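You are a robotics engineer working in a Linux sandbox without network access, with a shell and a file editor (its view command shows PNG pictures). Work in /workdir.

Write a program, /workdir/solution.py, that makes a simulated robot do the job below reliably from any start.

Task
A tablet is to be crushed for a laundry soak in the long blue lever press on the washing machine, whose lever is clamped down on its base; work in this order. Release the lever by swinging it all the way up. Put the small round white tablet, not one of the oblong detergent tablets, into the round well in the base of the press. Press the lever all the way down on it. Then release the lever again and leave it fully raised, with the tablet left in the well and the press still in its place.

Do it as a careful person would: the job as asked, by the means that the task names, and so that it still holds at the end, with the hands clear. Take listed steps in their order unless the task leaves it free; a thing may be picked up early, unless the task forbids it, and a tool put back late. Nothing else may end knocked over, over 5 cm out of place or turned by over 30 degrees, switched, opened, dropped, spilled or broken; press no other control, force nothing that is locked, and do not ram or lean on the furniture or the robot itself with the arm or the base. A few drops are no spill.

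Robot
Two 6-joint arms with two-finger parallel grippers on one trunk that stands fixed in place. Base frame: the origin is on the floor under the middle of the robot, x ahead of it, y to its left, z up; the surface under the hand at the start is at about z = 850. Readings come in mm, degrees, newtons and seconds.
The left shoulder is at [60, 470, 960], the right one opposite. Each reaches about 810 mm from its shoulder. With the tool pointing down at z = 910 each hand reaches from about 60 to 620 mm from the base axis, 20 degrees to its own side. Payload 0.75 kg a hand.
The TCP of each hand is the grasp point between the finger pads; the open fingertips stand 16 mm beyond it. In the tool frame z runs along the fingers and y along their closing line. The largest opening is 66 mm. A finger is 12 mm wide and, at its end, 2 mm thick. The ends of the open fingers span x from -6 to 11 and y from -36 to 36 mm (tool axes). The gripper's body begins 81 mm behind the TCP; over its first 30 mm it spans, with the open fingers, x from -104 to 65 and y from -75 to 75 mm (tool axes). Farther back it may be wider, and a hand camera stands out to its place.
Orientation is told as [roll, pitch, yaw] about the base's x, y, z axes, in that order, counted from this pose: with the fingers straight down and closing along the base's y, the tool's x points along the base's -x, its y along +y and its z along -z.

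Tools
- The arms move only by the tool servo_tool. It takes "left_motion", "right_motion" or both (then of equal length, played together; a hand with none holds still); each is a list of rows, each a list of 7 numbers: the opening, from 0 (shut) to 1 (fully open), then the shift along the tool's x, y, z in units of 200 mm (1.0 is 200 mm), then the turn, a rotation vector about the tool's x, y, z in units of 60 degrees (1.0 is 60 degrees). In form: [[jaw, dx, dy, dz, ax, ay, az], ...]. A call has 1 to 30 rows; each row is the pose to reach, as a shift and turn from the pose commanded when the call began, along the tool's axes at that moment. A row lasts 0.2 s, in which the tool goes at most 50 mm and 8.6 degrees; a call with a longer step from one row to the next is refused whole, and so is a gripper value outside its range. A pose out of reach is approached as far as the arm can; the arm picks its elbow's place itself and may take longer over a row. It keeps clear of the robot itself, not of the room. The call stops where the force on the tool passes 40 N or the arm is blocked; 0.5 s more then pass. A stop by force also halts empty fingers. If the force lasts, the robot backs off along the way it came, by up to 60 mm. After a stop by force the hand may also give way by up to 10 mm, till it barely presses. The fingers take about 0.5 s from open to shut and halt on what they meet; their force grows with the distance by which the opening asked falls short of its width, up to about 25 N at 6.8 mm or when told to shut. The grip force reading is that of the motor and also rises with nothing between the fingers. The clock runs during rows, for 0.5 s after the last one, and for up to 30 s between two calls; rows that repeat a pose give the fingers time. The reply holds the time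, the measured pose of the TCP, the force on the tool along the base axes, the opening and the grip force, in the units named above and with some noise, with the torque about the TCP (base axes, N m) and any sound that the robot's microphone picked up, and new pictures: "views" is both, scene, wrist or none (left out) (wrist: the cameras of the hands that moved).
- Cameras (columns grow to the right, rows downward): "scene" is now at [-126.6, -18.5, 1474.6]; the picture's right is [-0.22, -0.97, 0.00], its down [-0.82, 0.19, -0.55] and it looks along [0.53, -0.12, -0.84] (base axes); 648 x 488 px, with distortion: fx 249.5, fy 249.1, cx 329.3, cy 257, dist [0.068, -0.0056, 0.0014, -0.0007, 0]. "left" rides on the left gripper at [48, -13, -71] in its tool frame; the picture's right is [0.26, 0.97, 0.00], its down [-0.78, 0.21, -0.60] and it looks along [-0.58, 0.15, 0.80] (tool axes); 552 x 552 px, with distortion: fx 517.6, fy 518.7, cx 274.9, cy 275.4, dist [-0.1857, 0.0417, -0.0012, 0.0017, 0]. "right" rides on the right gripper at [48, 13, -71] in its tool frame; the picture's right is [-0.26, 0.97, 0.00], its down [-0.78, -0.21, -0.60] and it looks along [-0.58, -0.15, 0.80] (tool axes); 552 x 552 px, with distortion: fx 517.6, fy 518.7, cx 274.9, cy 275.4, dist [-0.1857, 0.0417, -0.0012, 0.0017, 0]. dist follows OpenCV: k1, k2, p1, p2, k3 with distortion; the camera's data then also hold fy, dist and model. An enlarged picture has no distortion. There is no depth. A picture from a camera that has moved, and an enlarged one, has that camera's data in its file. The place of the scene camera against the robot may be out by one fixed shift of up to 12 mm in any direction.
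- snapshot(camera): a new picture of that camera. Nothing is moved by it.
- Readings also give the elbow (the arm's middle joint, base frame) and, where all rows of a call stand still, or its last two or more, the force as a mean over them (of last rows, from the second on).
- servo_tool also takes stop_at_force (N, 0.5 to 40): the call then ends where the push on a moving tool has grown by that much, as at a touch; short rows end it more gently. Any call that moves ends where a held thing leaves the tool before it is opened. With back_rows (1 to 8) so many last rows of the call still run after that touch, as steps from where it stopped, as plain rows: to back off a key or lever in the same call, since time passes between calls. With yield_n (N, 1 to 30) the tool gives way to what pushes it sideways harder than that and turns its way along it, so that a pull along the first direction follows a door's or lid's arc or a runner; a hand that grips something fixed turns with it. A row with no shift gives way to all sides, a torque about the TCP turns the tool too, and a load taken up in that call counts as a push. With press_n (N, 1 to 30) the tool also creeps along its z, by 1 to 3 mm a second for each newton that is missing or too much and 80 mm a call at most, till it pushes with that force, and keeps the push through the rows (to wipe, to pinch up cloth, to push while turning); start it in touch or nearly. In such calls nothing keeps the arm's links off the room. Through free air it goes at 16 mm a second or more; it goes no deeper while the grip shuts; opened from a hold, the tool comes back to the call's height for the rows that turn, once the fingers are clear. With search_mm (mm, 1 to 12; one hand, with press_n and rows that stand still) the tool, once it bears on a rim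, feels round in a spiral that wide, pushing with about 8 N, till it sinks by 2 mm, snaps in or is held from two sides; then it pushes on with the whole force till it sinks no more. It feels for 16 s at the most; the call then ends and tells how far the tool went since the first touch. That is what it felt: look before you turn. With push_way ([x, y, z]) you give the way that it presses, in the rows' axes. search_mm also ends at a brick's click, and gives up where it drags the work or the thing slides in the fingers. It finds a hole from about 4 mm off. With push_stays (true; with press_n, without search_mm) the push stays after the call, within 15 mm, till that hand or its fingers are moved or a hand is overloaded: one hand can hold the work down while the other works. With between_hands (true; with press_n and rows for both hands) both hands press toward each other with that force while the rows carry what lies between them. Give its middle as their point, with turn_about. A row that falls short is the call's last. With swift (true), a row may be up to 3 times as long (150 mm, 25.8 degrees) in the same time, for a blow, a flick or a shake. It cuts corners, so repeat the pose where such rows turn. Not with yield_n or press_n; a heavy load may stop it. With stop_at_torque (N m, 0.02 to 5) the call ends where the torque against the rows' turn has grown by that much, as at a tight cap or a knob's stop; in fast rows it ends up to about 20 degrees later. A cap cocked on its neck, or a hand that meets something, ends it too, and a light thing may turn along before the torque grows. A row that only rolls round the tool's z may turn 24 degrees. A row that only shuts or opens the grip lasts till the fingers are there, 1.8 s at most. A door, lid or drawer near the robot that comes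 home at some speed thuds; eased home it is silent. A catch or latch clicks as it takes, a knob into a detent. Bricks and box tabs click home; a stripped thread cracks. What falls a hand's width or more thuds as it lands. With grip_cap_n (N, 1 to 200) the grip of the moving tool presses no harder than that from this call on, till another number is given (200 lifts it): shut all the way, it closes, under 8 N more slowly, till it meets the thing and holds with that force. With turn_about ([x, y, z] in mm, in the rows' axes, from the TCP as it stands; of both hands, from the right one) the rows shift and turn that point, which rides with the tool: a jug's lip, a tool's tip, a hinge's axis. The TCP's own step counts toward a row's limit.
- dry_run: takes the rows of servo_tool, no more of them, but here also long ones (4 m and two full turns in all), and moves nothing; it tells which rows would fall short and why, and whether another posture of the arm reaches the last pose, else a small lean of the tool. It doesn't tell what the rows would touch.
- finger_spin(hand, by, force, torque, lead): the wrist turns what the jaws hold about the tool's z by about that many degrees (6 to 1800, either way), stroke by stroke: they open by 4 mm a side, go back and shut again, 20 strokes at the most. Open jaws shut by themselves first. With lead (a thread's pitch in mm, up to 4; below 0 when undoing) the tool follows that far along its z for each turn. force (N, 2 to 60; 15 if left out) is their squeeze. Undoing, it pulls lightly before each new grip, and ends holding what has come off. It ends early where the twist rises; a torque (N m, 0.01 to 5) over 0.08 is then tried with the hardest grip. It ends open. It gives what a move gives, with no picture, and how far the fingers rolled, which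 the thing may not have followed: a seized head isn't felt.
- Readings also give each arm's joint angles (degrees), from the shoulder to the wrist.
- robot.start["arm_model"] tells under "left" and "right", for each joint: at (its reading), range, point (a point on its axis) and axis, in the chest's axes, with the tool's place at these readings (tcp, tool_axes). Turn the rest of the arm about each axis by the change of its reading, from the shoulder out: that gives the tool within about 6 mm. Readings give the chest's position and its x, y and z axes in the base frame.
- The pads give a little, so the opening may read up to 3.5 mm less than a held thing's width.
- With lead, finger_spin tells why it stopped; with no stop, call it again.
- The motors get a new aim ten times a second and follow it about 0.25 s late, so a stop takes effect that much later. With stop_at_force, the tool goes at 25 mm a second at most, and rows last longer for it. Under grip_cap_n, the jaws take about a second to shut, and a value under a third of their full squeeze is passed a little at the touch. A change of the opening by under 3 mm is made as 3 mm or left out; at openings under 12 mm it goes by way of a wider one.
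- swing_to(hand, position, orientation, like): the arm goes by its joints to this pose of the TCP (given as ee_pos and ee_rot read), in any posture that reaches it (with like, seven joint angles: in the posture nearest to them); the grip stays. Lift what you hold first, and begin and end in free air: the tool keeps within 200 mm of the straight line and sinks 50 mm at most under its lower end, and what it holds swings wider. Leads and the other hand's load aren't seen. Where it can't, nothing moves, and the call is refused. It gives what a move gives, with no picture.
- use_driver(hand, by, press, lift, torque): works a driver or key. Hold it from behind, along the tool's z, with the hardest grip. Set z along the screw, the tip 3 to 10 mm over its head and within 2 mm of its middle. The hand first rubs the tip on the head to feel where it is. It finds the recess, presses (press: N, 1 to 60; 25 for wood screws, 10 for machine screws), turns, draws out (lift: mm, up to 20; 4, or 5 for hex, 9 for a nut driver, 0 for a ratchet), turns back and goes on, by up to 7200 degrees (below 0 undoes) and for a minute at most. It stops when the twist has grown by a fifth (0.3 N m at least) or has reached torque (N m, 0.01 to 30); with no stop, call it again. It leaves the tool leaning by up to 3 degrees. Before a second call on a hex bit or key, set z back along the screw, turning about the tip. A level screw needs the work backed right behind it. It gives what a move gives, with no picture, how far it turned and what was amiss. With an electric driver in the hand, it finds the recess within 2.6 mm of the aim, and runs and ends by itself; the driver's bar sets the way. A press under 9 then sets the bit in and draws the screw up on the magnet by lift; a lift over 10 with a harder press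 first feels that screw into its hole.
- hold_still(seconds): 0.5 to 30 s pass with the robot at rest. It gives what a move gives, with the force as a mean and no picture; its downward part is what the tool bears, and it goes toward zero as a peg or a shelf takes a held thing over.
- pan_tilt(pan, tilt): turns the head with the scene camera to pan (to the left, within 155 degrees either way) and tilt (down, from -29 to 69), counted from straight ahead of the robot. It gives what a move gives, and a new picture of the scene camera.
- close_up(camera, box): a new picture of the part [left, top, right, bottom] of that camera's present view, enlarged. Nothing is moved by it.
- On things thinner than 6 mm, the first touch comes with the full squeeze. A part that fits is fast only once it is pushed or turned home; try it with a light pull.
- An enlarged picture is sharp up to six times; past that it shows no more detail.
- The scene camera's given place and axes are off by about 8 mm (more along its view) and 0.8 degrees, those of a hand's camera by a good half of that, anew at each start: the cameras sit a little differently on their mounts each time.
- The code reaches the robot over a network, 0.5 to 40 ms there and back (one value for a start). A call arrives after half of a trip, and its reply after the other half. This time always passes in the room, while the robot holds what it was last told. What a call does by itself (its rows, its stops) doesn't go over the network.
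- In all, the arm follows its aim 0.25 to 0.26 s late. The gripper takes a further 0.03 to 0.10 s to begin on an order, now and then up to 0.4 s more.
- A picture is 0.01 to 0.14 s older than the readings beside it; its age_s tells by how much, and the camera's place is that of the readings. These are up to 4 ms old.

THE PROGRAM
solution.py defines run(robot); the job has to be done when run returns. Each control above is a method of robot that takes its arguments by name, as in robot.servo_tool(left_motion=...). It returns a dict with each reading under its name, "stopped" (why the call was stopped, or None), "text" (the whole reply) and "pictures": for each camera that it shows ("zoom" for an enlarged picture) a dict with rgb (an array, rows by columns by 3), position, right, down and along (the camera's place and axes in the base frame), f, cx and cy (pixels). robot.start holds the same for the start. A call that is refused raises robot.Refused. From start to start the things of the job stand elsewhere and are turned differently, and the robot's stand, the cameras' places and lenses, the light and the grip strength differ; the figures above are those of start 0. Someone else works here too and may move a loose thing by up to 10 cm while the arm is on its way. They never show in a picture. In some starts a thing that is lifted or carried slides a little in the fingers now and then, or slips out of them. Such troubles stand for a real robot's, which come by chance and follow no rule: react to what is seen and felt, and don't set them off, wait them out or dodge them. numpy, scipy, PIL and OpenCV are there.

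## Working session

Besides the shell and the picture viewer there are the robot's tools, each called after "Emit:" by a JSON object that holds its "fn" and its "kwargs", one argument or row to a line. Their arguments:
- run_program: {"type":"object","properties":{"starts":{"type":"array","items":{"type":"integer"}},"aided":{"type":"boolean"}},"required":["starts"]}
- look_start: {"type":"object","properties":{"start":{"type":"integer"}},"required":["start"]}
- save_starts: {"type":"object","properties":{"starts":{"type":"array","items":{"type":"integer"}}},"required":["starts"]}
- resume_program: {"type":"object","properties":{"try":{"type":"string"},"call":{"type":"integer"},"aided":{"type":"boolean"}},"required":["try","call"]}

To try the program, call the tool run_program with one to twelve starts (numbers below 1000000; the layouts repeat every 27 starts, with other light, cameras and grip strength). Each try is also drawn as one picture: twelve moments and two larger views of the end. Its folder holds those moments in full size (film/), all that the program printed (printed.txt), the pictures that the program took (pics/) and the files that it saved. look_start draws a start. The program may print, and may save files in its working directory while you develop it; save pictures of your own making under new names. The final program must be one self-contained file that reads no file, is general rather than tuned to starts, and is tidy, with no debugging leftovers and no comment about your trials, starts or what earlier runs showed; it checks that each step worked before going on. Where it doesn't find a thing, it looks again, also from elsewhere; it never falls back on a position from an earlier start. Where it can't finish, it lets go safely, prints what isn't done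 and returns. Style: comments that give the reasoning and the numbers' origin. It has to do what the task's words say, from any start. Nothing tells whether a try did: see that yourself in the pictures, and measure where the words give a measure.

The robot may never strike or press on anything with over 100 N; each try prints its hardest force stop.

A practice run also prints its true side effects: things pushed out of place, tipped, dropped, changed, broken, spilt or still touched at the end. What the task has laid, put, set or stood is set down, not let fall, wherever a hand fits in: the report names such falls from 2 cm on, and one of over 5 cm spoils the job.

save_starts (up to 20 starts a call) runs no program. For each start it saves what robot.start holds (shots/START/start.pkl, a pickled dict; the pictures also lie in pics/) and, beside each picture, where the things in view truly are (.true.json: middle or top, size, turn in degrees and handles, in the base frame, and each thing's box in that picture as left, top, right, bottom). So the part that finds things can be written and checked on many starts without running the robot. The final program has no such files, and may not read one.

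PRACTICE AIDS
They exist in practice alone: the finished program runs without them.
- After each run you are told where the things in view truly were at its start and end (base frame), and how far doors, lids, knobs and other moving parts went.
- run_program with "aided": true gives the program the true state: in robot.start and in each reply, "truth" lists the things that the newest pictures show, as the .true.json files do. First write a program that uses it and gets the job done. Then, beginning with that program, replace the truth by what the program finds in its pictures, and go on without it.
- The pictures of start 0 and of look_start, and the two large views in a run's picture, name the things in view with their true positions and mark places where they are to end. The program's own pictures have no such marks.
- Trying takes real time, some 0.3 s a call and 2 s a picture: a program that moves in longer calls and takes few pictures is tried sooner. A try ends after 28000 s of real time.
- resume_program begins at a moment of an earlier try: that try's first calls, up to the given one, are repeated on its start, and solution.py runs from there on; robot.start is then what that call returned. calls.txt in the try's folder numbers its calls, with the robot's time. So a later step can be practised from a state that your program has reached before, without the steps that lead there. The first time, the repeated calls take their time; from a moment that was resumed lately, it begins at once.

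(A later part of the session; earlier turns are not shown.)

View /tmp/m.png

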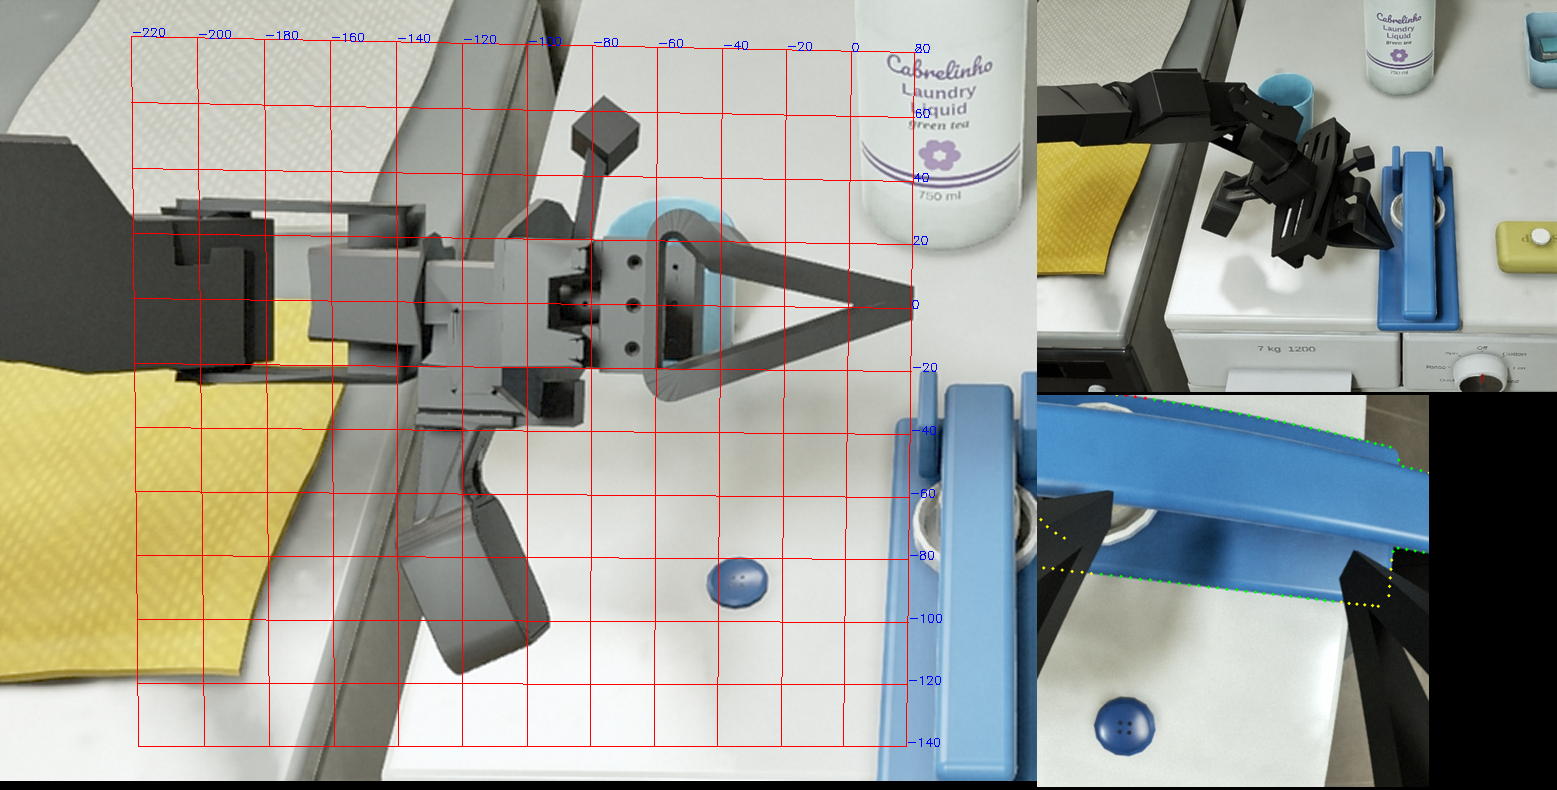

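```bash
cd /workdir/dev; ls -la; cat p1_geo.py p2_arm.py
```

```text
total 54360
drwxr-xr-x 2 agent agent     4096 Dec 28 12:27 .
drwxr-xr-x 7 agent agent     4096 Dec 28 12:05 ..
-rw-r--r-- 1 agent agent 26819759 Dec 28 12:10 V.pkl
-rw-r--r-- 1 agent agent 28718222 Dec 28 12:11 V3.pkl
-rw-r--r-- 1 agent agent     1113 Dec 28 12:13 an3.py
-rw-r--r-- 1 agent agent      837 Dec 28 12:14 an4.py
-rw-r--r-- 1 agent agent      977 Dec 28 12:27 an5.py
-rw-r--r-- 1 agent agent     3438 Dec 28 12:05 base.py
-rw-r--r-- 1 agent agent      922 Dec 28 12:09 cal1.py
-rw-r--r-- 1 agent agent     2926 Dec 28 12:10 cal2.py
-rw-r--r-- 1 agent agent     3194 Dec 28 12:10 cal3.py
-rw-r--r-- 1 agent agent     1066 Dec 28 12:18 dbg.py
-rw-r--r-- 1 agent agent      850 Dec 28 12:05 e1.py
-rw-r--r-- 1 agent agent     1129 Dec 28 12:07 e2.py
-rw-r--r-- 1 agent agent      662 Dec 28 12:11 e3.py
-rw-r--r-- 1 agent agent     1604 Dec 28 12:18 e4.py
-rw-r--r-- 1 agent agent     2090 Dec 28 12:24 e5.py
-rw-r--r-- 1 agent agent     2853 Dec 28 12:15 fing.py
-rw-r--r-- 1 agent agent     2564 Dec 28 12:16 fing2.py
-rw-r--r-- 1 agent agent      838 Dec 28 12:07 kin.py
-rwxr-xr-x 1 agent agent       55 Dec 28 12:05 mk.sh
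-rw-r--r-- 1 agent agent     4587 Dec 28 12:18 p1_geo.py
-rw-r--r-- 1 agent agent    11923 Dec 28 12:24 p2_arm.py
-rw-r--r-- 1 agent agent     9615 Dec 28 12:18 p3_press.py
-rw-r--r-- 1 agent agent     1368 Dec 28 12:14 reach.py
-rw-r--r-- 1 agent agent     4273 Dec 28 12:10 vis0.py
import cv2
import numpy as np
from scipy.ndimage import gaussian_filter, map_coordinates
from scipy.optimize import least_squares

# ------------------------------------------------------------------ geometry
# Millimetres and degrees throughout. A pose is (position, rotation matrix).

UP = np.array([0.0, 0.0, 1.0])
TOOL_DOWN = np.diag([-1.0, 1.0, -1.0])      # the tool's axes at roll = pitch = yaw = 0
TOP_Z = 850.0                               # top of the washing machine


class Trouble(Exception):
    """A step that can't be finished; the text says what isn't done."""


def turn(x=0.0, y=0.0, z=0.0):
    """Rotation matrix of a rotation vector."""
    return cv2.Rodrigues(np.radians([x, y, z]))[0]


def rotvec(rot):
    return np.degrees(cv2.Rodrigues(np.ascontiguousarray(rot))[0].ravel())


def unit(v):
    return v / np.maximum(np.linalg.norm(v, axis=-1, keepdims=True), 1e-9)


def from_rpy(rpy):
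    return turn(z=rpy[2]) @ turn(y=rpy[1]) @ turn(x=rpy[0]) @ TOOL_DOWN


def to_rpy(rot):
    m = rot @ TOOL_DOWN
    return np.degrees([np.arctan2(m[2, 1], m[2, 2]), -np.arcsin(m[2, 0]), np.arctan2(m[1, 0], m[0, 0])])


def leaning(tilt, heading):
    """Tool axes with the fingers `tilt` off straight down, pointing toward `heading`.

    The jaws close level and the camera is on the upper side, from where it
    looks down past the fingertips at the work.
    """
    return turn(z=heading) @ turn(y=-tilt) @ TOOL_DOWN @ turn(z=180)


class Camera:
    """A picture with its lens and a pose (columns of `axes`: right, down, along)."""

    def __init__(self, picture, position=None, axes=None):
        self.picture = picture
        self.position = np.array(picture["position"], float) if position is None else position
        self.axes = np.column_stack([picture[k] for k in ("right", "down", "along")]) if axes is None else axes
        self.focal = np.array([picture["f"], picture.get("fy", picture["f"])], float)
        self.centre = np.array([picture["cx"], picture["cy"]], float)
        self.dist = np.array(picture.get("dist", np.zeros(5)), float)

    def nudged(self, error, about=None):
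        """The camera shifted by error[:3] and turned by error[3:] about a point (its own place)."""
        about = self.position if about is None else about
        rot = turn(*error[3:])
        return Camera(self.picture, about + rot @ (self.position - about) + error[:3], rot @ self.axes)

    def within(self, origin, rot):
        """The same camera, told in the frame that has this pose."""
        return Camera(self.picture, (self.position - origin) @ rot, rot.T @ self.axes)

    def project(self, points):
        local = (np.atleast_2d(points) - self.position) @ self.axes
        x, y = (local[:, :2] / np.maximum(local[:, 2:], 1.0)).T
        k1, k2, p1, p2, k3 = self.dist
        r2 = x * x + y * y
        k = 1 + r2 * (k1 + r2 * (k2 + r2 * k3))
        bent = np.column_stack([x * k + 2 * p1 * x * y + p2 * (r2 + 2 * x * x),
                                y * k + p1 * (r2 + 2 * y * y) + 2 * p2 * x * y])
        return bent * self.focal + self.centre

    def on_level(self, pixels, z):
        """The points at height z that these pixels show."""
        bent = (np.atleast_2d(pixels).astype(float) - self.centre) / self.focal
        flat = cv2.undistortPoints(bent[:, None], np.eye(3), self.dist)[:, 0]
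        rays = np.column_stack([flat, np.ones(len(flat))]) @ self.axes.T
        return self.position + rays * ((z - self.position[2]) / np.minimum(rays[:, 2:], -1e-3))


def sample(image, pixels, outside=np.nan):
    return map_coordinates(image, [pixels[..., 1], pixels[..., 0]], order=1, cval=outside)


def find_steps(image, pixels, normals, reach, least, allowed):
    """Seek along each normal, within `reach` pixels, the steepest rise of `image`.

    allowed(before, after) gets the pixels 4 px either side of each candidate.
    Returns which normals met a rise of `least` per pixel, and where.
    """
    offsets = np.arange(-reach - 1, reach + 1.5)
    line = pixels[:, None] + normals[:, None] * offsets[:, None]
    slope = np.nan_to_num(np.gradient(sample(image, line), axis=1))
    side = 4 * normals[:, None]
    score = np.where(allowed(line - side, line + side), slope, 0)
    best = score[:, 1:-1].argmax(axis=1) + 1
    rows = np.arange(len(best))
    a, b, c = slope[rows, best - 1], slope[rows, best], slope[rows, best + 1]
    found = (score[rows, best] > least) & (b >= a) & (b >= c)
    peak = offsets[best] + 0.5 * (a - c) / np.minimum(a - 2 * b + c, -1e-6)
    return found, pixels + normals * peak[:, None]


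# ------------------------------------------------------------------ the arms

FULL_OPEN = 66.0
# Friction makes each joint rest short of its command: command minus reading
# after moving down and after moving up, measured with slow staircase moves.
LAG_DOWN = np.array([-0.2, -2.7, -0.5, -0.2, -0.3, -0.2])
LAG_UP = np.array([0.2, -0.3, 0.4, 0.2, 0.3, 0.2])
# Outline of a fingertip as the hand camera sees it: tool x, distance outward
# from the gripping face, tool z (fitted to pictures of the open hand).
FINGER_OUTLINE = np.array([[11.9, 6.7, -2.0], [7.9, 0.0, 16.0], [-2.5, 0.0, 16.0], [-6.7, 0.0, -9.0]])
FINGERTIP = np.array([2.7, 0.0, 16.0])      # middle of that outline's end


class Arm:
    """One arm, driven in joint space so that its friction can be allowed for.

    `offset` is the estimate of true minus read joint angles; the poses given
    to and returned by this class are true ones.
    """

    JOINTS = [0, 1, 3, 4, 5, 6]             # the third of the seven readings is a dummy

    def __init__(self, robot, side):
        self.robot, self.side = robot, side
        self.sign = 1 if side == "left" else -1
        model = robot.start["arm_model"][side]
        chest = np.array(robot.start["chest axes"]).T
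        origin = np.array(robot.start["chest position"])
        self.at = np.array(model["at"])[self.JOINTS]
        self.limits = np.array(model["range"])[self.JOINTS].T + [[4], [-4]]
        self.points = np.array(model["point"])[self.JOINTS] @ chest.T + origin
        self.axes = unit(np.array(model["axis"])[self.JOINTS] @ chest.T)
        self.tcp = chest @ model["tcp"] + origin
        u, _, vt = np.linalg.svd(chest @ np.array(model["tool_axes"]).T)
        self.tool = u @ vt
        self.shoulder = self.points[1]
        self.offset = np.zeros(6)
        self.opening = FULL_OPEN
        self.read(robot.start)
        self.lag = (LAG_DOWN + LAG_UP) / 2
        self.command = self.q + self.lag
        self.mount = Camera(robot.start["pictures"][side]).within(*self.forward(self.q))

    def read(self, reply):
        """Take in a reply. The tool's pose is told more finely than the joints, so they are refined by it."""
        self.reply = reply
        rough = np.array(reply[self.side + "_joint angles"])[self.JOINTS]
        told = np.array(reply[self.side + "_ee_pos"]), from_rpy(reply[self.side + "_ee_rot"])
        self.q = self.inverse(*told, rough, bounded=False)[0]
        self.width = reply[self.side + "_gripper_width"]
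        self.force = np.array(reply[self.side + "_wrist_force"], float)

    def forward(self, q, jacobian=False):
        rot, shift, axes, points = np.eye(3), np.zeros(3), [], []
        for axis, point, angle in zip(self.axes, self.points, q - self.at):
            axes.append(rot @ axis)
            points.append(rot @ point + shift)
            rot = rot @ turn(*(axis * angle))
            shift = points[-1] - rot @ point
        tcp = rot @ self.tcp + shift
        if not jacobian:
            return tcp, rot @ self.tool
        return tcp, rot @ self.tool, np.hstack([np.radians(np.cross(axes, tcp - np.array(points))), axes]).T

    def inverse(self, position, rot, q, bounded=True):
        """Joint angles near q for a pose, and by how much they miss it (a degree counts as 2 mm)."""
        weight = np.array([1, 1, 1, 2, 2, 2.0])
        for _ in range(40):
            now, now_rot, jac = self.forward(q, jacobian=True)
            miss = np.r_[position - now, rotvec(rot @ now_rot.T)] * weight
            jac = jac * weight[:, None]
            step = np.linalg.solve(jac.T @ jac + 0.02 * np.eye(6), jac.T @ miss)
            if np.abs(step).max() < 0.005:
                break
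            q = q + step * min(1, 15 / np.abs(step).max())
            if bounded:
                q = np.clip(q, *self.limits)
        return q, np.linalg.norm(miss)

    def joints_for(self, position, rot, near=None):
        """Joint readings at which the tool truly has this pose, and the miss."""
        q, miss = self.inverse(np.asarray(position, float), rot, (self.q if near is None else near) + self.offset)
        return q - self.offset, miss

    def posture_for(self, position, rot):
        """Like joints_for, from anywhere: with the camera on top the wrist roll is near one or the other of its stops."""
        way = position - self.shoulder
        pan = np.degrees(np.arctan2(-self.sign * way[1], way[0]))
        return min((self.joints_for(position, rot, np.array([pan, 30, 70, 0, 60, roll])) for roll in (-120, 120)),
                   key=lambda found: found[1])

    @property
    def pose(self):
        return self.forward(self.q + self.offset)

    def camera(self, picture, offset=None):
        position, rot = self.forward(self.q + (self.offset if offset is None else offset))
        return Camera(picture, position + rot @ self.mount.position, rot @ self.mount.axes)

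    def snapshot(self):
        """A picture with fresh readings beside it, since the joints creep at rest."""
        self.send([self.command], views="wrist")
        return self.reply["pictures"][self.side]

    def send(self, commands, **options):
        """Play joint commands as rows. False if the robot stopped the call."""
        path = []
        for q in commands:
            last = path[-1] if path else self.command
            (p0, r0), (p1, r1) = self.forward(last), self.forward(q)
            parts = int(max(np.linalg.norm(p1 - p0) / 45, np.linalg.norm(rotvec(r1 @ r0.T)) / 7.5)) + 1
            path += [last + (q - last) * k / parts for k in range(1, parts + 1)]
        for first in range(0, len(path), 30):
            chunk = path[first:first + 30]
            p0, r0 = self.forward(self.command)
            rows = [[self.opening / FULL_OPEN, *((p - p0) @ r0 / 200), *(rotvec(r0.T @ r) / 60)]
                    for p, r in map(self.forward, chunk)]
            self.read(self.robot.servo_tool(**{self.side + "_motion": np.array(rows).tolist()}, **options))
            if self.reply["stopped"]:
                print(f"{self.side} arm stopped: {self.reply['stopped']}")
                self.command = self.q + (LAG_DOWN + LAG_UP) / 2
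                return False
            self.command = chunk[-1]
        return True

    def follow(self, poses, **options):
        """Pass through true poses, one a row, each joint led by the lag that its direction of travel needs."""
        path = [self.q]
        for position, rot in poses:
            q, miss = self.joints_for(position, rot, path[-1])
            if miss > 6:
                raise Trouble(f"the {self.side} hand can't reach {np.round(position)}")
            path.append(q)
        return self.track(path[1:], **options)

    def travel(self, goal, **options):
        """Straight move in joint space, 3 degrees a row (7 for the wrist roll)."""
        rows = int((np.abs(goal - self.q) / [3, 3, 4, 5, 5, 7]).max()) + 1
        return self.track(np.linspace(self.q, goal, rows + 1)[1:], **options)

    def track(self, path, **options):
        q, lag, commands = self.q, self.command - self.q, []
        for ahead in path:
            # A tenth of the dead zone's travel is enough to call it a reversal.
            lag = np.clip(lag + 10 * (ahead - q), LAG_DOWN, LAG_UP)
            commands.append(ahead + lag)
            q = ahead
        return self.send(commands + commands[-1:], **options)

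    def go(self, position, rot=None, step=20.0, **options):
        """Straight move, `step` mm a row."""
        p0, r0 = self.pose
        swing = np.zeros(3) if rot is None else rotvec(rot @ r0.T)
        rows = int(max(np.linalg.norm(position - p0) / step, np.linalg.norm(swing) / 5)) + 1
        return self.follow([(p0 + (position - p0) * k, turn(*(swing * k)) @ r0)
                            for k in np.arange(1, rows + 1) / rows], **options)

    def settle(self, position, rot, within=1.0, tries=6):
        """Trim the pose by the readings. A joint that must reverse gets most of its dead zone at once."""
        goal = self.joints_for(position, rot)[0]
        middle, half = (LAG_UP + LAG_DOWN) / 2, (LAG_UP - LAG_DOWN) / 2
        for _ in range(tries):
            if np.linalg.norm(self.pose[0] - position) < within:
                return True
            error, lag = goal - self.q, self.command - self.q
            way = np.sign(error) * (np.abs(error) > 0.05)
            lag = np.where(way * (lag - middle) < 0.7 * half * np.abs(way), middle + 0.7 * half * way, lag)
            lag = np.clip(lag, middle - 1.3 * half - 0.3, middle + 1.3 * half + 0.3)
            if not self.send([goal + lag] * 2):
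                break
        return np.linalg.norm(self.pose[0] - position) < within

    def jaws(self, opening, rows=4, **options):
        self.opening = float(np.clip(opening, 0, FULL_OPEN))
        return self.send([self.command] * rows, **options)

    def swing(self, q):
        """Joint move through free air. Its goal is absolute, so the commanded pose is known again after it."""
        position, rot = self.forward(q)
        self.read(self.robot.swing_to(hand=self.side, position=position.tolist(), orientation=to_rpy(rot).tolist(),
                                      like=np.insert(q, 2, 0.0).tolist()))
        self.command = q

    def finger_lines(self, width):
        """Points on the outline of both fingertips, and the outline's direction at them."""
        points, ways = [], []
        for side in (-1, 1):
            corners = (FINGER_OUTLINE + [0, width / 2, 0]) * [1, side, 1]
            for a, b, count in zip(corners, corners[1:], (10, 5, 10)):
                points += [a + (b - a) * t for t in np.linspace(0.15, 0.85, count)]
                ways += [side * (b - a)] * count
        return np.array(points), np.array(ways)

    def find_mount(self, pictures):
        """Measure where the camera sits against the fingertips, from pictures of the open hand.

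        The mount is off by several millimetres, more than the tablet is
        thick. The fingers are black in every picture, so the brightest of all
        shows them against something light.
        """
        bright = gaussian_filter(np.max([p["rgb"].max(axis=2) for p in pictures], axis=0).astype(float), 1)
        points, ways = self.finger_lines(self.width)
        error, spread = np.zeros(6), np.array([3.5, 3.0, 5.0, 0.3, 0.3, 0.3])
        for reach in (50, 25, 12, 6):
            camera = self.mount.nudged(error)
            pixels = camera.project(points)
            normals = unit(camera.project(points + 0.01 * ways) - pixels) @ [[0, 1], [-1, 0]]
            found, edges = find_steps(bright, pixels, normals, reach, 6,
                                      lambda a, b: (sample(bright, a) < 105) & (sample(bright, b) > 90))

            def misfit(e):
                return np.r_[((self.mount.nudged(e).project(points) - edges) * normals).sum(axis=1)[found], e / spread]

            error = least_squares(misfit, error, loss="soft_l1", f_scale=reach / 6).x
        fitting = (np.abs(misfit(error)[:-6]) < 2).sum()
        if fitting >= 35:
            self.mount = self.mount.nudged(error)
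        return fitting >= 35

    def finger_mask(self, shape):
        """Where the fingers cover the picture, with 6 px to spare."""
        mask = np.zeros(shape, np.uint8)
        for side in (-1, 1):
            root = [[24, 0, -40], [24, 28, -40], [-14, 0, -50], [-14, 28, -50]]
            corners = (np.vstack([FINGER_OUTLINE, root]) + [0, self.width / 2, 0]) * [1, side, 1]
            between = np.vstack([corners[[1, 2]].repeat(4, axis=0) * (1 - t) + np.tile(corners[4:], (2, 1)) * t
                                 for t in (0.3, 0.5, 0.7)])
            pixels = self.mount.project(np.vstack([corners[:4], between]))
            cv2.fillConvexPoly(mask, cv2.convexHull(np.clip(pixels, -3000, 3000).astype(np.int32)), 1)
        return cv2.dilate(mask, np.ones((13, 13), np.uint8)).astype(float)
```

```bash
cd /workdir/dev; cat p3_press.py; echo ------; cat dbg.py; echo ------; cat e4.py; echo ------; cat e5.py; cat mk.sh
```

```text
# ------------------------------------------------------------------ the press
# Its frame: origin on the machine's top under the middle of the base, x toward
# the hinge, z up. The sizes come from edge fits to pictures from all sides.

HINGE = np.array([80.0, 0.0, 36.0])
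WELL = np.array([30.0, 0.0, 13.0])          # middle of the well's floor
RIM_RADIUS, RIM_Z = 27.3, 19.0              # outer top edge of the steel ring
LEVER_TRAVEL = 100.0                        # from clamped down to its upper stop
LEVER = 1                                   # its place in press_parts


def press_parts(angle):
    """Base, lever and the two cheeks as rounded boxes: middle, half sizes, rounding, axes."""
    flat, swung = np.eye(3), turn(y=angle)
    return [(np.array([0, 0, 5.0]), np.array([100, 37.5, 5.0]), 3.5, flat),
            (HINGE + swung @ [-90, 0, 1.0], np.array([100.3, 15, 5.2]), 3.5, swung),
            (np.array([78, 22.4, 26.0]), np.array([17.5, 3.7, 18]), 2.0, flat),
            (np.array([78, -22.4, 26.0]), np.array([17.5, 3.7, 18]), 2.0, flat)]


def crosses(eye, points, part):
    """Whether the lines of sight through these points meet a box."""
    middle, half, _, axes = part
    start, ways = (eye - middle) @ axes, (points - eye) @ axes + 1e-9
    a, b = (-half - start) / ways, (half - start) / ways
    return np.minimum(a, b).max(axis=1) < np.maximum(a, b).min(axis=1)


def contour_marks(eye, parts):
    """Marks, 4 mm apart, on the box edges that bound each part as seen from `eye`: part, edge's axis, place."""
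    marks = []
    for index, (middle, half, rounding, axes) in enumerate(parts):
        local, core = (eye - middle) @ axes, half - rounding
        for axis in range(3):
            i, j = (axis + 1) % 3, (axis + 2) % 3
            count = max(1, int(core[axis] / 2))
            for si, sj in ((-1, -1), (-1, 1), (1, -1), (1, 1)):
                if (si * local[i] > core[i]) != (sj * local[j] > core[j]):
                    place = np.zeros((count, 3))
                    place[:, i], place[:, j], place[:, axis] = si, sj, (2 * np.arange(count) + 1) / count - 1
                    marks += [(index, axis, *p) for p in place]
    return np.array(marks)


def contour(eye, parts, marks):
    """The points where lines of sight graze the rounded edges at these marks, and the outward normals."""
    index, axis = marks[:, :2].astype(int).T
    middle, half, rounding, axes = (np.array(column)[index] for column in zip(*parts))
    core = middle + np.einsum("nij,nj->ni", axes, marks[:, 2:] * (half - rounding[:, None]))
    normals = unit(np.cross(axes[np.arange(len(axis)), :, axis], core - eye))
    normals *= np.sign((normals * (core - middle)).sum(axis=1))[:, None]
    return core + rounding[:, None] * normals, normals


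def balanced(rgb):
    """The picture with its colour cast taken out, by its light grey parts."""
    rgb = rgb.astype(float)
    high, low = rgb.max(axis=2), rgb.min(axis=2)
    grey = (high > 110) & (high < 250) & (high - low < 0.2 * high)
    if grey.sum() < 500:
        return rgb
    cast = np.median(rgb[grey], axis=0)
    return rgb * cast.mean() / cast


def blueness(rgb):
    rgb = balanced(rgb)
    return gaussian_filter(rgb[..., 2] - rgb[..., 0], 1)


class PressEdges:
    """The edges of the press that one picture shows: its outline, and the far half of the well's rim."""

    def __init__(self, camera, angle, blue, hidden, reach):
        eye, parts = camera.position, press_parts(angle)
        marks = contour_marks(eye, parts)
        points, outward = contour(eye, parts, marks)
        free = np.ones(len(marks), bool)
        for index, part in enumerate(parts):
            free &= (marks[:, 0] == index) | ~crosses(eye, points + 1.5 * outward, part)
        around = np.radians(np.arange(0, 360, 8))
        spokes = np.column_stack([np.cos(around), np.sin(around), 0 * around])
        rim = [WELL[0], 0, RIM_Z] + RIM_RADIUS * spokes
        far = ((rim - eye) * spokes).sum(axis=1) > 0
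        for part in parts[1:]:
            far &= ~crosses(eye, rim + 1.5 * spokes, part) & ~crosses(eye, rim - 1.5 * spokes, part)
        across = unit(np.cross(np.cross(UP, spokes), rim - eye))
        inward = -across * np.sign((across * spokes).sum(axis=1))[:, None]     # from blue to steel
        self.marks, self.rim = marks[free], rim[far]
        points, outward = np.vstack([points[free], rim[far]]), np.vstack([outward[free], inward[far]])
        pixels = camera.project(points)
        self.normals = unit(camera.project(points + 0.5 * outward) - pixels)
        self.expected = (sample(hidden, pixels) == 0) & ((points - eye) @ camera.axes[:, 2] > 20)

        def blue_to_other(inside, outside):
            return ((sample(blue, inside) > 22) & (sample(blue, outside) < 28)
                    & (sample(hidden, inside) == 0) & (sample(hidden, outside) == 0))

        self.found, self.edges = find_steps(-blue, pixels, self.normals, reach, 5, blue_to_other)
        self.found &= self.expected
        self.on_lever = np.r_[self.marks[:, 0] == LEVER, np.zeros(len(self.rim), bool)]

    def misfit(self, camera, angle):
        """Pixels from each edge of the model to the one found; 0 where none was."""
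        points = np.vstack([contour(camera.position, press_parts(angle), self.marks)[0], self.rim])
        return np.where(self.found, ((camera.project(points) - self.edges) * self.normals).sum(axis=1), 0)


class World:
    """A Kalman estimate of the press's place and of the errors of the robot's own readings.

    Every look at the press refines both, so a hand that has looked at it from
    close by knows its fingertips against the press to about a millimetre.
    """

    PRESS, SCENE = slice(0, 3), slice(3, 9)                 # x, y, heading; shift and turn of the scene camera
    OFFSETS = {"left": slice(9, 15), "right": slice(15, 21)}
    # What the robot's data sheet allows the scene camera, and joint offsets
    # that give the hands its few millimetres and 2 to 6 degrees.
    SPREAD = np.array([30, 30, 10] + [10, 10, 10, 0.8, 0.8, 0.8] + [0.7, 0.7, 1.0, 2.5, 2.5, 3.0] * 2)
    # What constant offsets leave unexplained in a single look.
    LOOK_SPREAD = np.array([0.7, 0.7, 0.7, 0.3, 0.3, 0.3])

    def __init__(self, robot, arms):
        self.robot, self.arms = robot, arms
        self.state = np.zeros(21)
        self.covariance = np.diag(self.SPREAD ** 2)
        self.angle = 0.0

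    def frame(self, state=None):
        x, y, heading = (self.state if state is None else state)[self.PRESS]
        return np.array([x, y, TOP_Z]), turn(z=heading)

    def place(self, point):
        """A point of the press in the base frame."""
        origin, rot = self.frame()
        return origin + rot @ point

    def scene_camera(self, picture, state=None):
        return Camera(picture).nudged((self.state if state is None else state)[self.SCENE])

    def loosen(self, shift, heading):
        """Allow for the press having moved since the last look."""
        self.covariance[self.PRESS, self.PRESS] += np.diag([shift ** 2, shift ** 2, heading ** 2])

    def update(self, picture, arm=None, angle_spread=1.0, reaches=(40, 24, 12, 6, 4)):
        """Fit the press in a hand's picture, or with no arm in a scene picture. False if it doesn't fit."""
        blue = blueness(picture["rgb"])
        hidden = arm.finger_mask(blue.shape) if arm else np.zeros(blue.shape)
        prior = np.r_[self.state, np.zeros(6), self.angle]
        covariance = np.diag(np.r_[np.zeros(21), self.LOOK_SPREAD * (1 if arm else 0.1), angle_spread] ** 2)
        covariance[:21, :21] = self.covariance
        root = np.linalg.cholesky(covariance)
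        about = arm.pose[0] if arm else None

        def unpack(z):
            s = prior + root @ z
            camera = arm.camera(picture, s[self.OFFSETS[arm.side]]) if arm else self.scene_camera(picture, s)
            return camera.nudged(s[21:27], about).within(*self.frame(s)), s[27]

        z = np.zeros(len(prior))
        for reach in reaches:
            edges = PressEdges(*unpack(z), blue, hidden, reach)
            noise = reach / 5
            for _ in range(4):                              # Gauss-Newton with Cauchy weights
                misfit = edges.misfit(*unpack(z))
                jac = np.column_stack([(edges.misfit(*unpack(z + 1e-3 * e)) - misfit) / 1e-3 for e in np.eye(len(z))])
                weight = 1 / (noise ** 2 + misfit ** 2)
                information = jac.T @ (jac * weight[:, None]) + np.eye(len(z))
                z = z - np.linalg.solve(information, jac.T @ (weight * misfit) + z)
        fitting = edges.found & (np.abs(edges.misfit(*unpack(z))) < 1.5)
        self.debug = unpack(z), edges, fitting, z
        if fitting.sum() < max(30, 0.55 * edges.expected.sum()) or z @ z > 60:
            return False
        result = prior + root @ z
        self.state, self.angle = result[:21], result[27]
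        self.covariance = (root @ np.linalg.solve(information, root.T))[:21, :21]
        for side, hand in self.arms.items():
            hand.offset = self.state[self.OFFSETS[side]]
        return True

    def zoom(self, points, margin):
        """An enlarged scene picture round these points of the room."""
        height, width = self.overview["rgb"].shape[:2]
        pixels = self.scene_camera(self.overview).project(points)
        low, high = pixels.min(axis=0) - margin, pixels.max(axis=0) + margin
        box = np.clip(np.r_[low, high], 0, [width, height, width, height])
        return self.robot.close_up(camera="scene", box=[int(v) for v in box])["pictures"]["zoom"]

------

import pickle
from PIL import Image
np.set_printoptions(precision=1,suppress=True,linewidth=200)
CNT=[0]
def dbg_fit(W,tag,ok=None):
    (cam,ang),edges,fit,z=W.debug
    im=cam.picture['rgb'].copy()
    pts=np.vstack([contour(cam.position,press_parts(ang),edges.marks)[0],edges.rim])
    for (u,v),f,e in zip(cam.project(pts),fit,edges.expected):
        if abs(u)<3000 and abs(v)<3000: cv2.circle(im,(round(u),round(v)),2,(0,255,0) if f else (255,0,0) if e else (255,255,0),-1)
    CNT[0]+=1;Image.fromarray(im).save(f'fit_{CNT[0]:02d}_{tag}.png')
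    print(f'FIT {tag} ok={ok} {fit.sum()}/{edges.expected.sum()} zz={z@z:.0f} ang={ang:.1f} press={W.state[:3]} L={W.state[9:15]} R={W.state[15:21]}')
def rep(a,tag,W=None,goal=None):
    p,R=a.pose
    s=f'{tag} t={a.reply["time"]} p={p}'
    if goal is not None: s+=f' err={p-goal}'
    print(s+f' lag={a.command-a.q} F={a.force} T={a.reply[a.side+"_wrist_torque"]} w={a.width} g={a.reply[a.side+"_gripper_force"]}', [l for l in a.reply['text'].split('\n') if 'sound' in l or 'heard' in l or 'click' in l] or '')
------
PARK=np.array([25,-10,85,0,75,-140.])
def run(robot):
    arms={s:Arm(robot,s) for s in('left','right')};W=World(robot,arms)
    W.overview=robot.pan_tilt(pan=0,tilt=45)['pictures']['scene']
    for s,a in arms.items():
        a.swing(PARK);rep(a,'park')
        print(a.find_mount([robot.start['pictures'][s],a.snapshot()]),a.mount.position)
    T={t['name']:t for t in robot.start['truth'] if 'centre' in t}
    W.state[:3]=T['pill crusher']['centre'][:2]+[0]
    ok=W.update(W.zoom([W.place([x,y,z]) for x in(-110,110) for y in(-40,40) for z in(0,45)],15));dbg_fit(W,'scene',ok)
    a=arms['right'];R=leaning(40,0)
    a.go(W.place([-40,-60,230]),leaning(30,10));rep(a,'via')
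    p=W.place([-20,0,170]);a.go(p,R);rep(a,'view',goal=p)
    ok=W.update(a.snapshot(),a);dbg_fit(W,'view',ok)
    def grip(th,r=165):
        return W.place(HINGE+turn(y=th)@[-r,0,1]),leaning(20+.6*th,W.state[2])
    p,R=grip(0);pp=p-60*R[:,2]
    a.go(pp,R);rep(a,'pre',goal=pp);a.settle(pp,R);rep(a,'pre',goal=pp)
    ok=W.update(a.snapshot(),a);dbg_fit(W,'pre',ok)
    p,R=grip(0);a.go(p,R,step=10);rep(a,'at',goal=p);a.settle(p,R);rep(a,'at',goal=p)
    ok=W.update(a.snapshot(),a);dbg_fit(W,'at',ok)
    a.jaws(0,views='wrist');rep(a,'grip',goal=p)
    for th in range(3,22,3):
        a.follow([grip(th-1.5),grip(th)],views='wrist' if th%6==0 else 'none');rep(a,f'th{th}',goal=grip(th)[0])
    for th in range(30,61,10):
        a.follow([grip(t) for t in np.linspace(th-8,th,4)],views='wrist');rep(a,f'th{th}',goal=grip(th)[0])
    a.jaws(66,views='wrist');rep(a,'open')
    robot.hold_still(seconds=2);a.snapshot()
------
PARK=np.array([25,-10,85,0,75,-140.])
def run(robot):
    arms={s:Arm(robot,s) for s in('left','right')};W=World(robot,arms)
    W.overview=robot.pan_tilt(pan=0,tilt=45)['pictures']['scene']
    for s,a in arms.items():
        a.swing(PARK)
        print(a.find_mount([robot.start['pictures'][s],a.snapshot()]),a.mount.position)
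    T={t['name']:t for t in robot.start['truth'] if 'centre' in t}
    W.state[:3]=T['pill crusher']['centre'][:2]+[0]
    ok=W.update(W.zoom([W.place([x,y,z]) for x in(-110,110) for y in(-40,40) for z in(0,45)],15));dbg_fit(W,'scene',ok)
    a=arms['left'];D=[]
    p=W.place([0,20,150]);a.go(p,leaning(35,-45));rep(a,'view',goal=p)
    ok=W.update(a.snapshot(),a);dbg_fit(W,'view',ok)
    # profile: closing line along the scene camera's sight
    eye=W.overview['position'];p=W.place([-60,40,230]);y=unit(eye-p);z=unit(np.array([0,-1.,0])+y*y[1]);R=np.column_stack([np.cross(y,z),y,z])
    if R[2,0]<0:R=R@turn(z=180)
    q,m=a.posture_for(p,R);print(q,m)
    a.go(W.place([-40,60,230]))
    if m<3:
        a.travel(q);pp,RR=a.pose
        pic=W.zoom([pp+RR@[x,0,z] for x in(-150,90) for z in(-220,20)],0);D.append((W.scene_camera(pic).within(pp,RR).__dict__))
    R=leaning(38,-95);tip=W.place([-15,25,10]);p=tip+[0,0,50]-R@FINGERTIP
    q,m=a.posture_for(p+[0,0,120],R);print(q,m);a.travel(q)
    a.go(p,R);a.settle(p,R)
    ok=W.update(a.snapshot(),a);dbg_fit(W,'pre',ok)
    a.jaws(0)
    tip=W.place([-15,25,10]);p=tip+[0,0,4]-R@FINGERTIP
    a.go(p,R,step=10);a.settle(p,R);rep(a,'above',goal=p)
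    q0=a.command.copy();J=a.forward(a.q,True)[2]
    for k in range(1,14):
        F=np.array([0,0,-2.5*k,0,0,0]);tau=J.T@F*180/np.pi/1000
        a.send([q0+np.degrees(tau/[80,80,80,40,40,40])]*3,views='wrist' if k in(4,10) else 'none');rep(a,f'F{2.5*k} tau={tau}',goal=p);D.append((a.command.copy(),a.q.copy(),a.force))
        if np.linalg.norm(a.force)>34:break
    pickle.dump(D,open('D.pkl','wb'))
    W.zoom([W.place([x,y,z]) for x in(-110,110) for y in(-40,220) for z in(0,150)],15)
    a.send([q0]*3);rep(a,'off',goal=p)
    a.go(p+[0,30,80],R)
#!/bin/bash
cd /workdir/dev; cat "$@" > ../solution.py
```

```bash
cd /workdir; ls runs/011_start0 runs/011_start0/pics; cat runs/011_start0/printed.txt; cat shots/0/pics/000_scene.true.json | head -c 3000
```

```text
runs/011_start0:
D.pkl
calls.txt
film
film.png
fit_01_scene.png
fit_02_view.png
fit_03_pre.png
pics
printed.txt
solution.py

runs/011_start0/pics:
000_left.json
000_left.png
000_right.json
000_right.png
000_scene.json
000_scene.png
001_scene.json
001_scene.png
003_left.json
003_left.png
006_right.json
006_right.png
007_zoom.json
007_zoom.png
010_left.json
010_left.png
017_zoom.json
017_zoom.png
026_left.json
026_left.png
039_zoom.json
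039_zoom.png
True [ 47.7 -11.1 -71.4]
True [ 49.4  10.7 -73.8]
FIT scene ok=True 168/168 zz=6 ang=-0.1 press=[403.7  -4.1  -0.4] L=[0. 0. 0. 0. 0. 0.] R=[0. 0. 0. 0. 0. 0.]
view t=13.7 p=[402.   17.1 998.7] err=[-1.9  1.2 -1.3] lag=[ 0.2 -0.1 -0.9 -0.  -0.5 -0.1] F=[-11.8  16.1  -3.2] T=[0.34, 0.13, 0.1] w=66.0 g=0.0 
FIT view ok=True 143/149 zz=2 ang=0.2 press=[402.1  -6.2  -0.3] L=[ 0.  -0.  -0.1  1.8 -2.3  0.3] R=[0. 0. 0. 0. 0. 0.]
[ 40.8   9.4 112.7 112.7  55.5  92.7] 0.005549541015588094
[ 43.   21.3  72.5  30.8  66.8 119.2] 0.00013459456758729556
FIT pre ok=True 63/66 zz=9 ang=-0.1 press=[399.1  -6.1   0.5] L=[ 0.6  0.1 -0.4  0.7 -1.3  2.1] R=[0. 0. 0. 0. 0. 0.]
above t=53.6 p=[385.6  29.1 877.2] err=[ 0.7 -1.5  2.2] lag=[-0.1  0.4  0.8 -1.   0.5  0. ] F=[ 14.8 -14.6  11.2] T=[0.0, 0.15, -0.19] w=0.0 g=17.7 
F2.5 tau=[ 0.   1.3  0.8 -0.2  0.  -0. ] t=54.7 p=[385.4  29.8 877.1] err=[ 0.4 -0.8  2.1] lag=[-0.   1.4  1.2 -1.6  0.5  0.2] F=[ 8.6 -9.2 16.3] T=[-0.43, -0.2, 0.3] w=0.0 g=17.1 
F5.0 tau=[ 0.   2.7  1.6 -0.4  0.1 -0. ] t=55.8 p=[385.4  30.1 877.1] err=[ 0.4 -0.6  2.1] lag=[ 0.   2.4  1.6 -2.1  0.6  0.4] F=[ 15.3 -15.9  26.9] T=[-0.06, 0.05, -0.37] w=0.0 g=17.3 
off t=57.0 p=[385.   30.8 877.2] err=[-0.   0.2  2.2] lag=[-0.   0.6  0.5 -1.   0.4 -0. ] F=[ 1.  -3.9 10.6] T=[-0.33, -0.2, 0.33] w=0.0 g=18.1 
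{"time_s": 0.0, "things": [{"name": "crusher lever", "centre": [396.0, 0.0, 885.0], "handles": [[314.0, 0.0, 888.0]], "moves": "turns", "axis": [0.0, -1.0, 0.0], "pivot": [479.0, 0.0, 886.0], "now": 0.0, "shut_open": [-100.0, 0.0], "box": [278, 201, 296, 251]}, {"name": "tablet", "centre": [389.0, -120.0, 879.0], "size": [18.0, 18.0, 6.0], "yaw": 90.0, "tilt": 0, "foot_top_z": [876.0, 882.0], "box": [321, 218, 327, 222]}, {"name": "pill crusher", "top": [429.0, 0.0, 863.0], "size": [40.0, 40.0], "yaw": -90.0}, {"name": "gall soap bar", "centre": [389.0, -120.0, 863.0], "size": [82.0, 54.0, 26.0], "yaw": 90.0, "tilt": 0, "foot_top_z": [850.0, 876.0], "box": [311, 214, 338, 233]}, {"name": "button", "centre": [409.0, 100.0, 852.0], "size": [26.0, 26.0, 4.0], "yaw": 90.0, "tilt": 0, "foot_top_z": [850.0, 854.0], "box": [252, 229, 260, 236]}, {"name": "pill crusher", "centre": [399.0, 0.0, 872.0], "size": [75.0, 200.0, 45.0], "yaw": -90.0, "tilt": 0, "foot_top_z": [850.0, 895.0], "box": [273, 198, 304, 256]}, {"name": "sponge", "centre": [500.0, -280.0, 866.0], "corners": [[463.0, -241.0, 853.0], [478.0, -329.0, 853.0], [537.0, -319.0, 853.0], [522.0, -231.0, 867.0]], "top_z": 882.0, "box": [346, 180, 379, 205]}, {"name": "washing machine program dial", "centre": [299.0, -65.0, 776.0], "handles": [[297.0, -65.0, 776.0]], "moves": "turns", "axis": [1.0, 0.0, 0.0], "pivot": [309.0, -65.0, 776.0], "now": -0.0, "shut_open": [0.0, 315.0], "box": [306, 257, 321, 270]}, {"name": "washing machine power button", "centre": [307.0, -220.0, 760.0], "handles": [[305.0, -220.0, 760.0]], "moves": "slides", "axis": [1.0, 0.0, 0.0], "now": -0.0, "shut_open": [0.0, 2.0]}, {"name": "washing machine soap drawer", "centre": [390.0, 116.0, 770.0], "handles": [[285.0, 120.0, 751.0]], "moves": "slides",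 "axis": [-1.0, 0.0, 0.0], "now": 0.0, "shut_open": [0.0, 200.0], "box": [218, 255, 291, 287]}, {"name": "bottle cap", "centre": [659.0, 20.0, 1063.0], "size": [38.0, 38.0, 16.0], "yaw": -90.0, "tilt": 0, "foot_top_z": [1055.0, 1071.0], "box": [253, 114, 267, 126]}, {"name": "dosing cup", "centre": [559.0, 140.0, 880.0], "size": [60.0, 57.0, 60.0], "yaw": 90.0, "tilt": 0, "foot_top_z": [850.0, 910.0], "box": [226, 181, 248, 206]}, {"name": "washing machine start button", "centre": [307.0, -325.0, 760.0], "handles": [[305.0, -325.0, 760.0]], "moves": "slides", "axis": [1.0, 0.0, 0.0], "now": -0.0, "shut_open": [0.0, 2.0]}, {"name": "tumble dryer start button", "centre": [287.0, 305.0, 760.0], "handles": [[285.0, 305.0, 760.0]], "moves": "slides", "axis": [1.0, 0.0, 0.0], "now": -0.0, "shut_open": [0.0, 2.0]}]}
```

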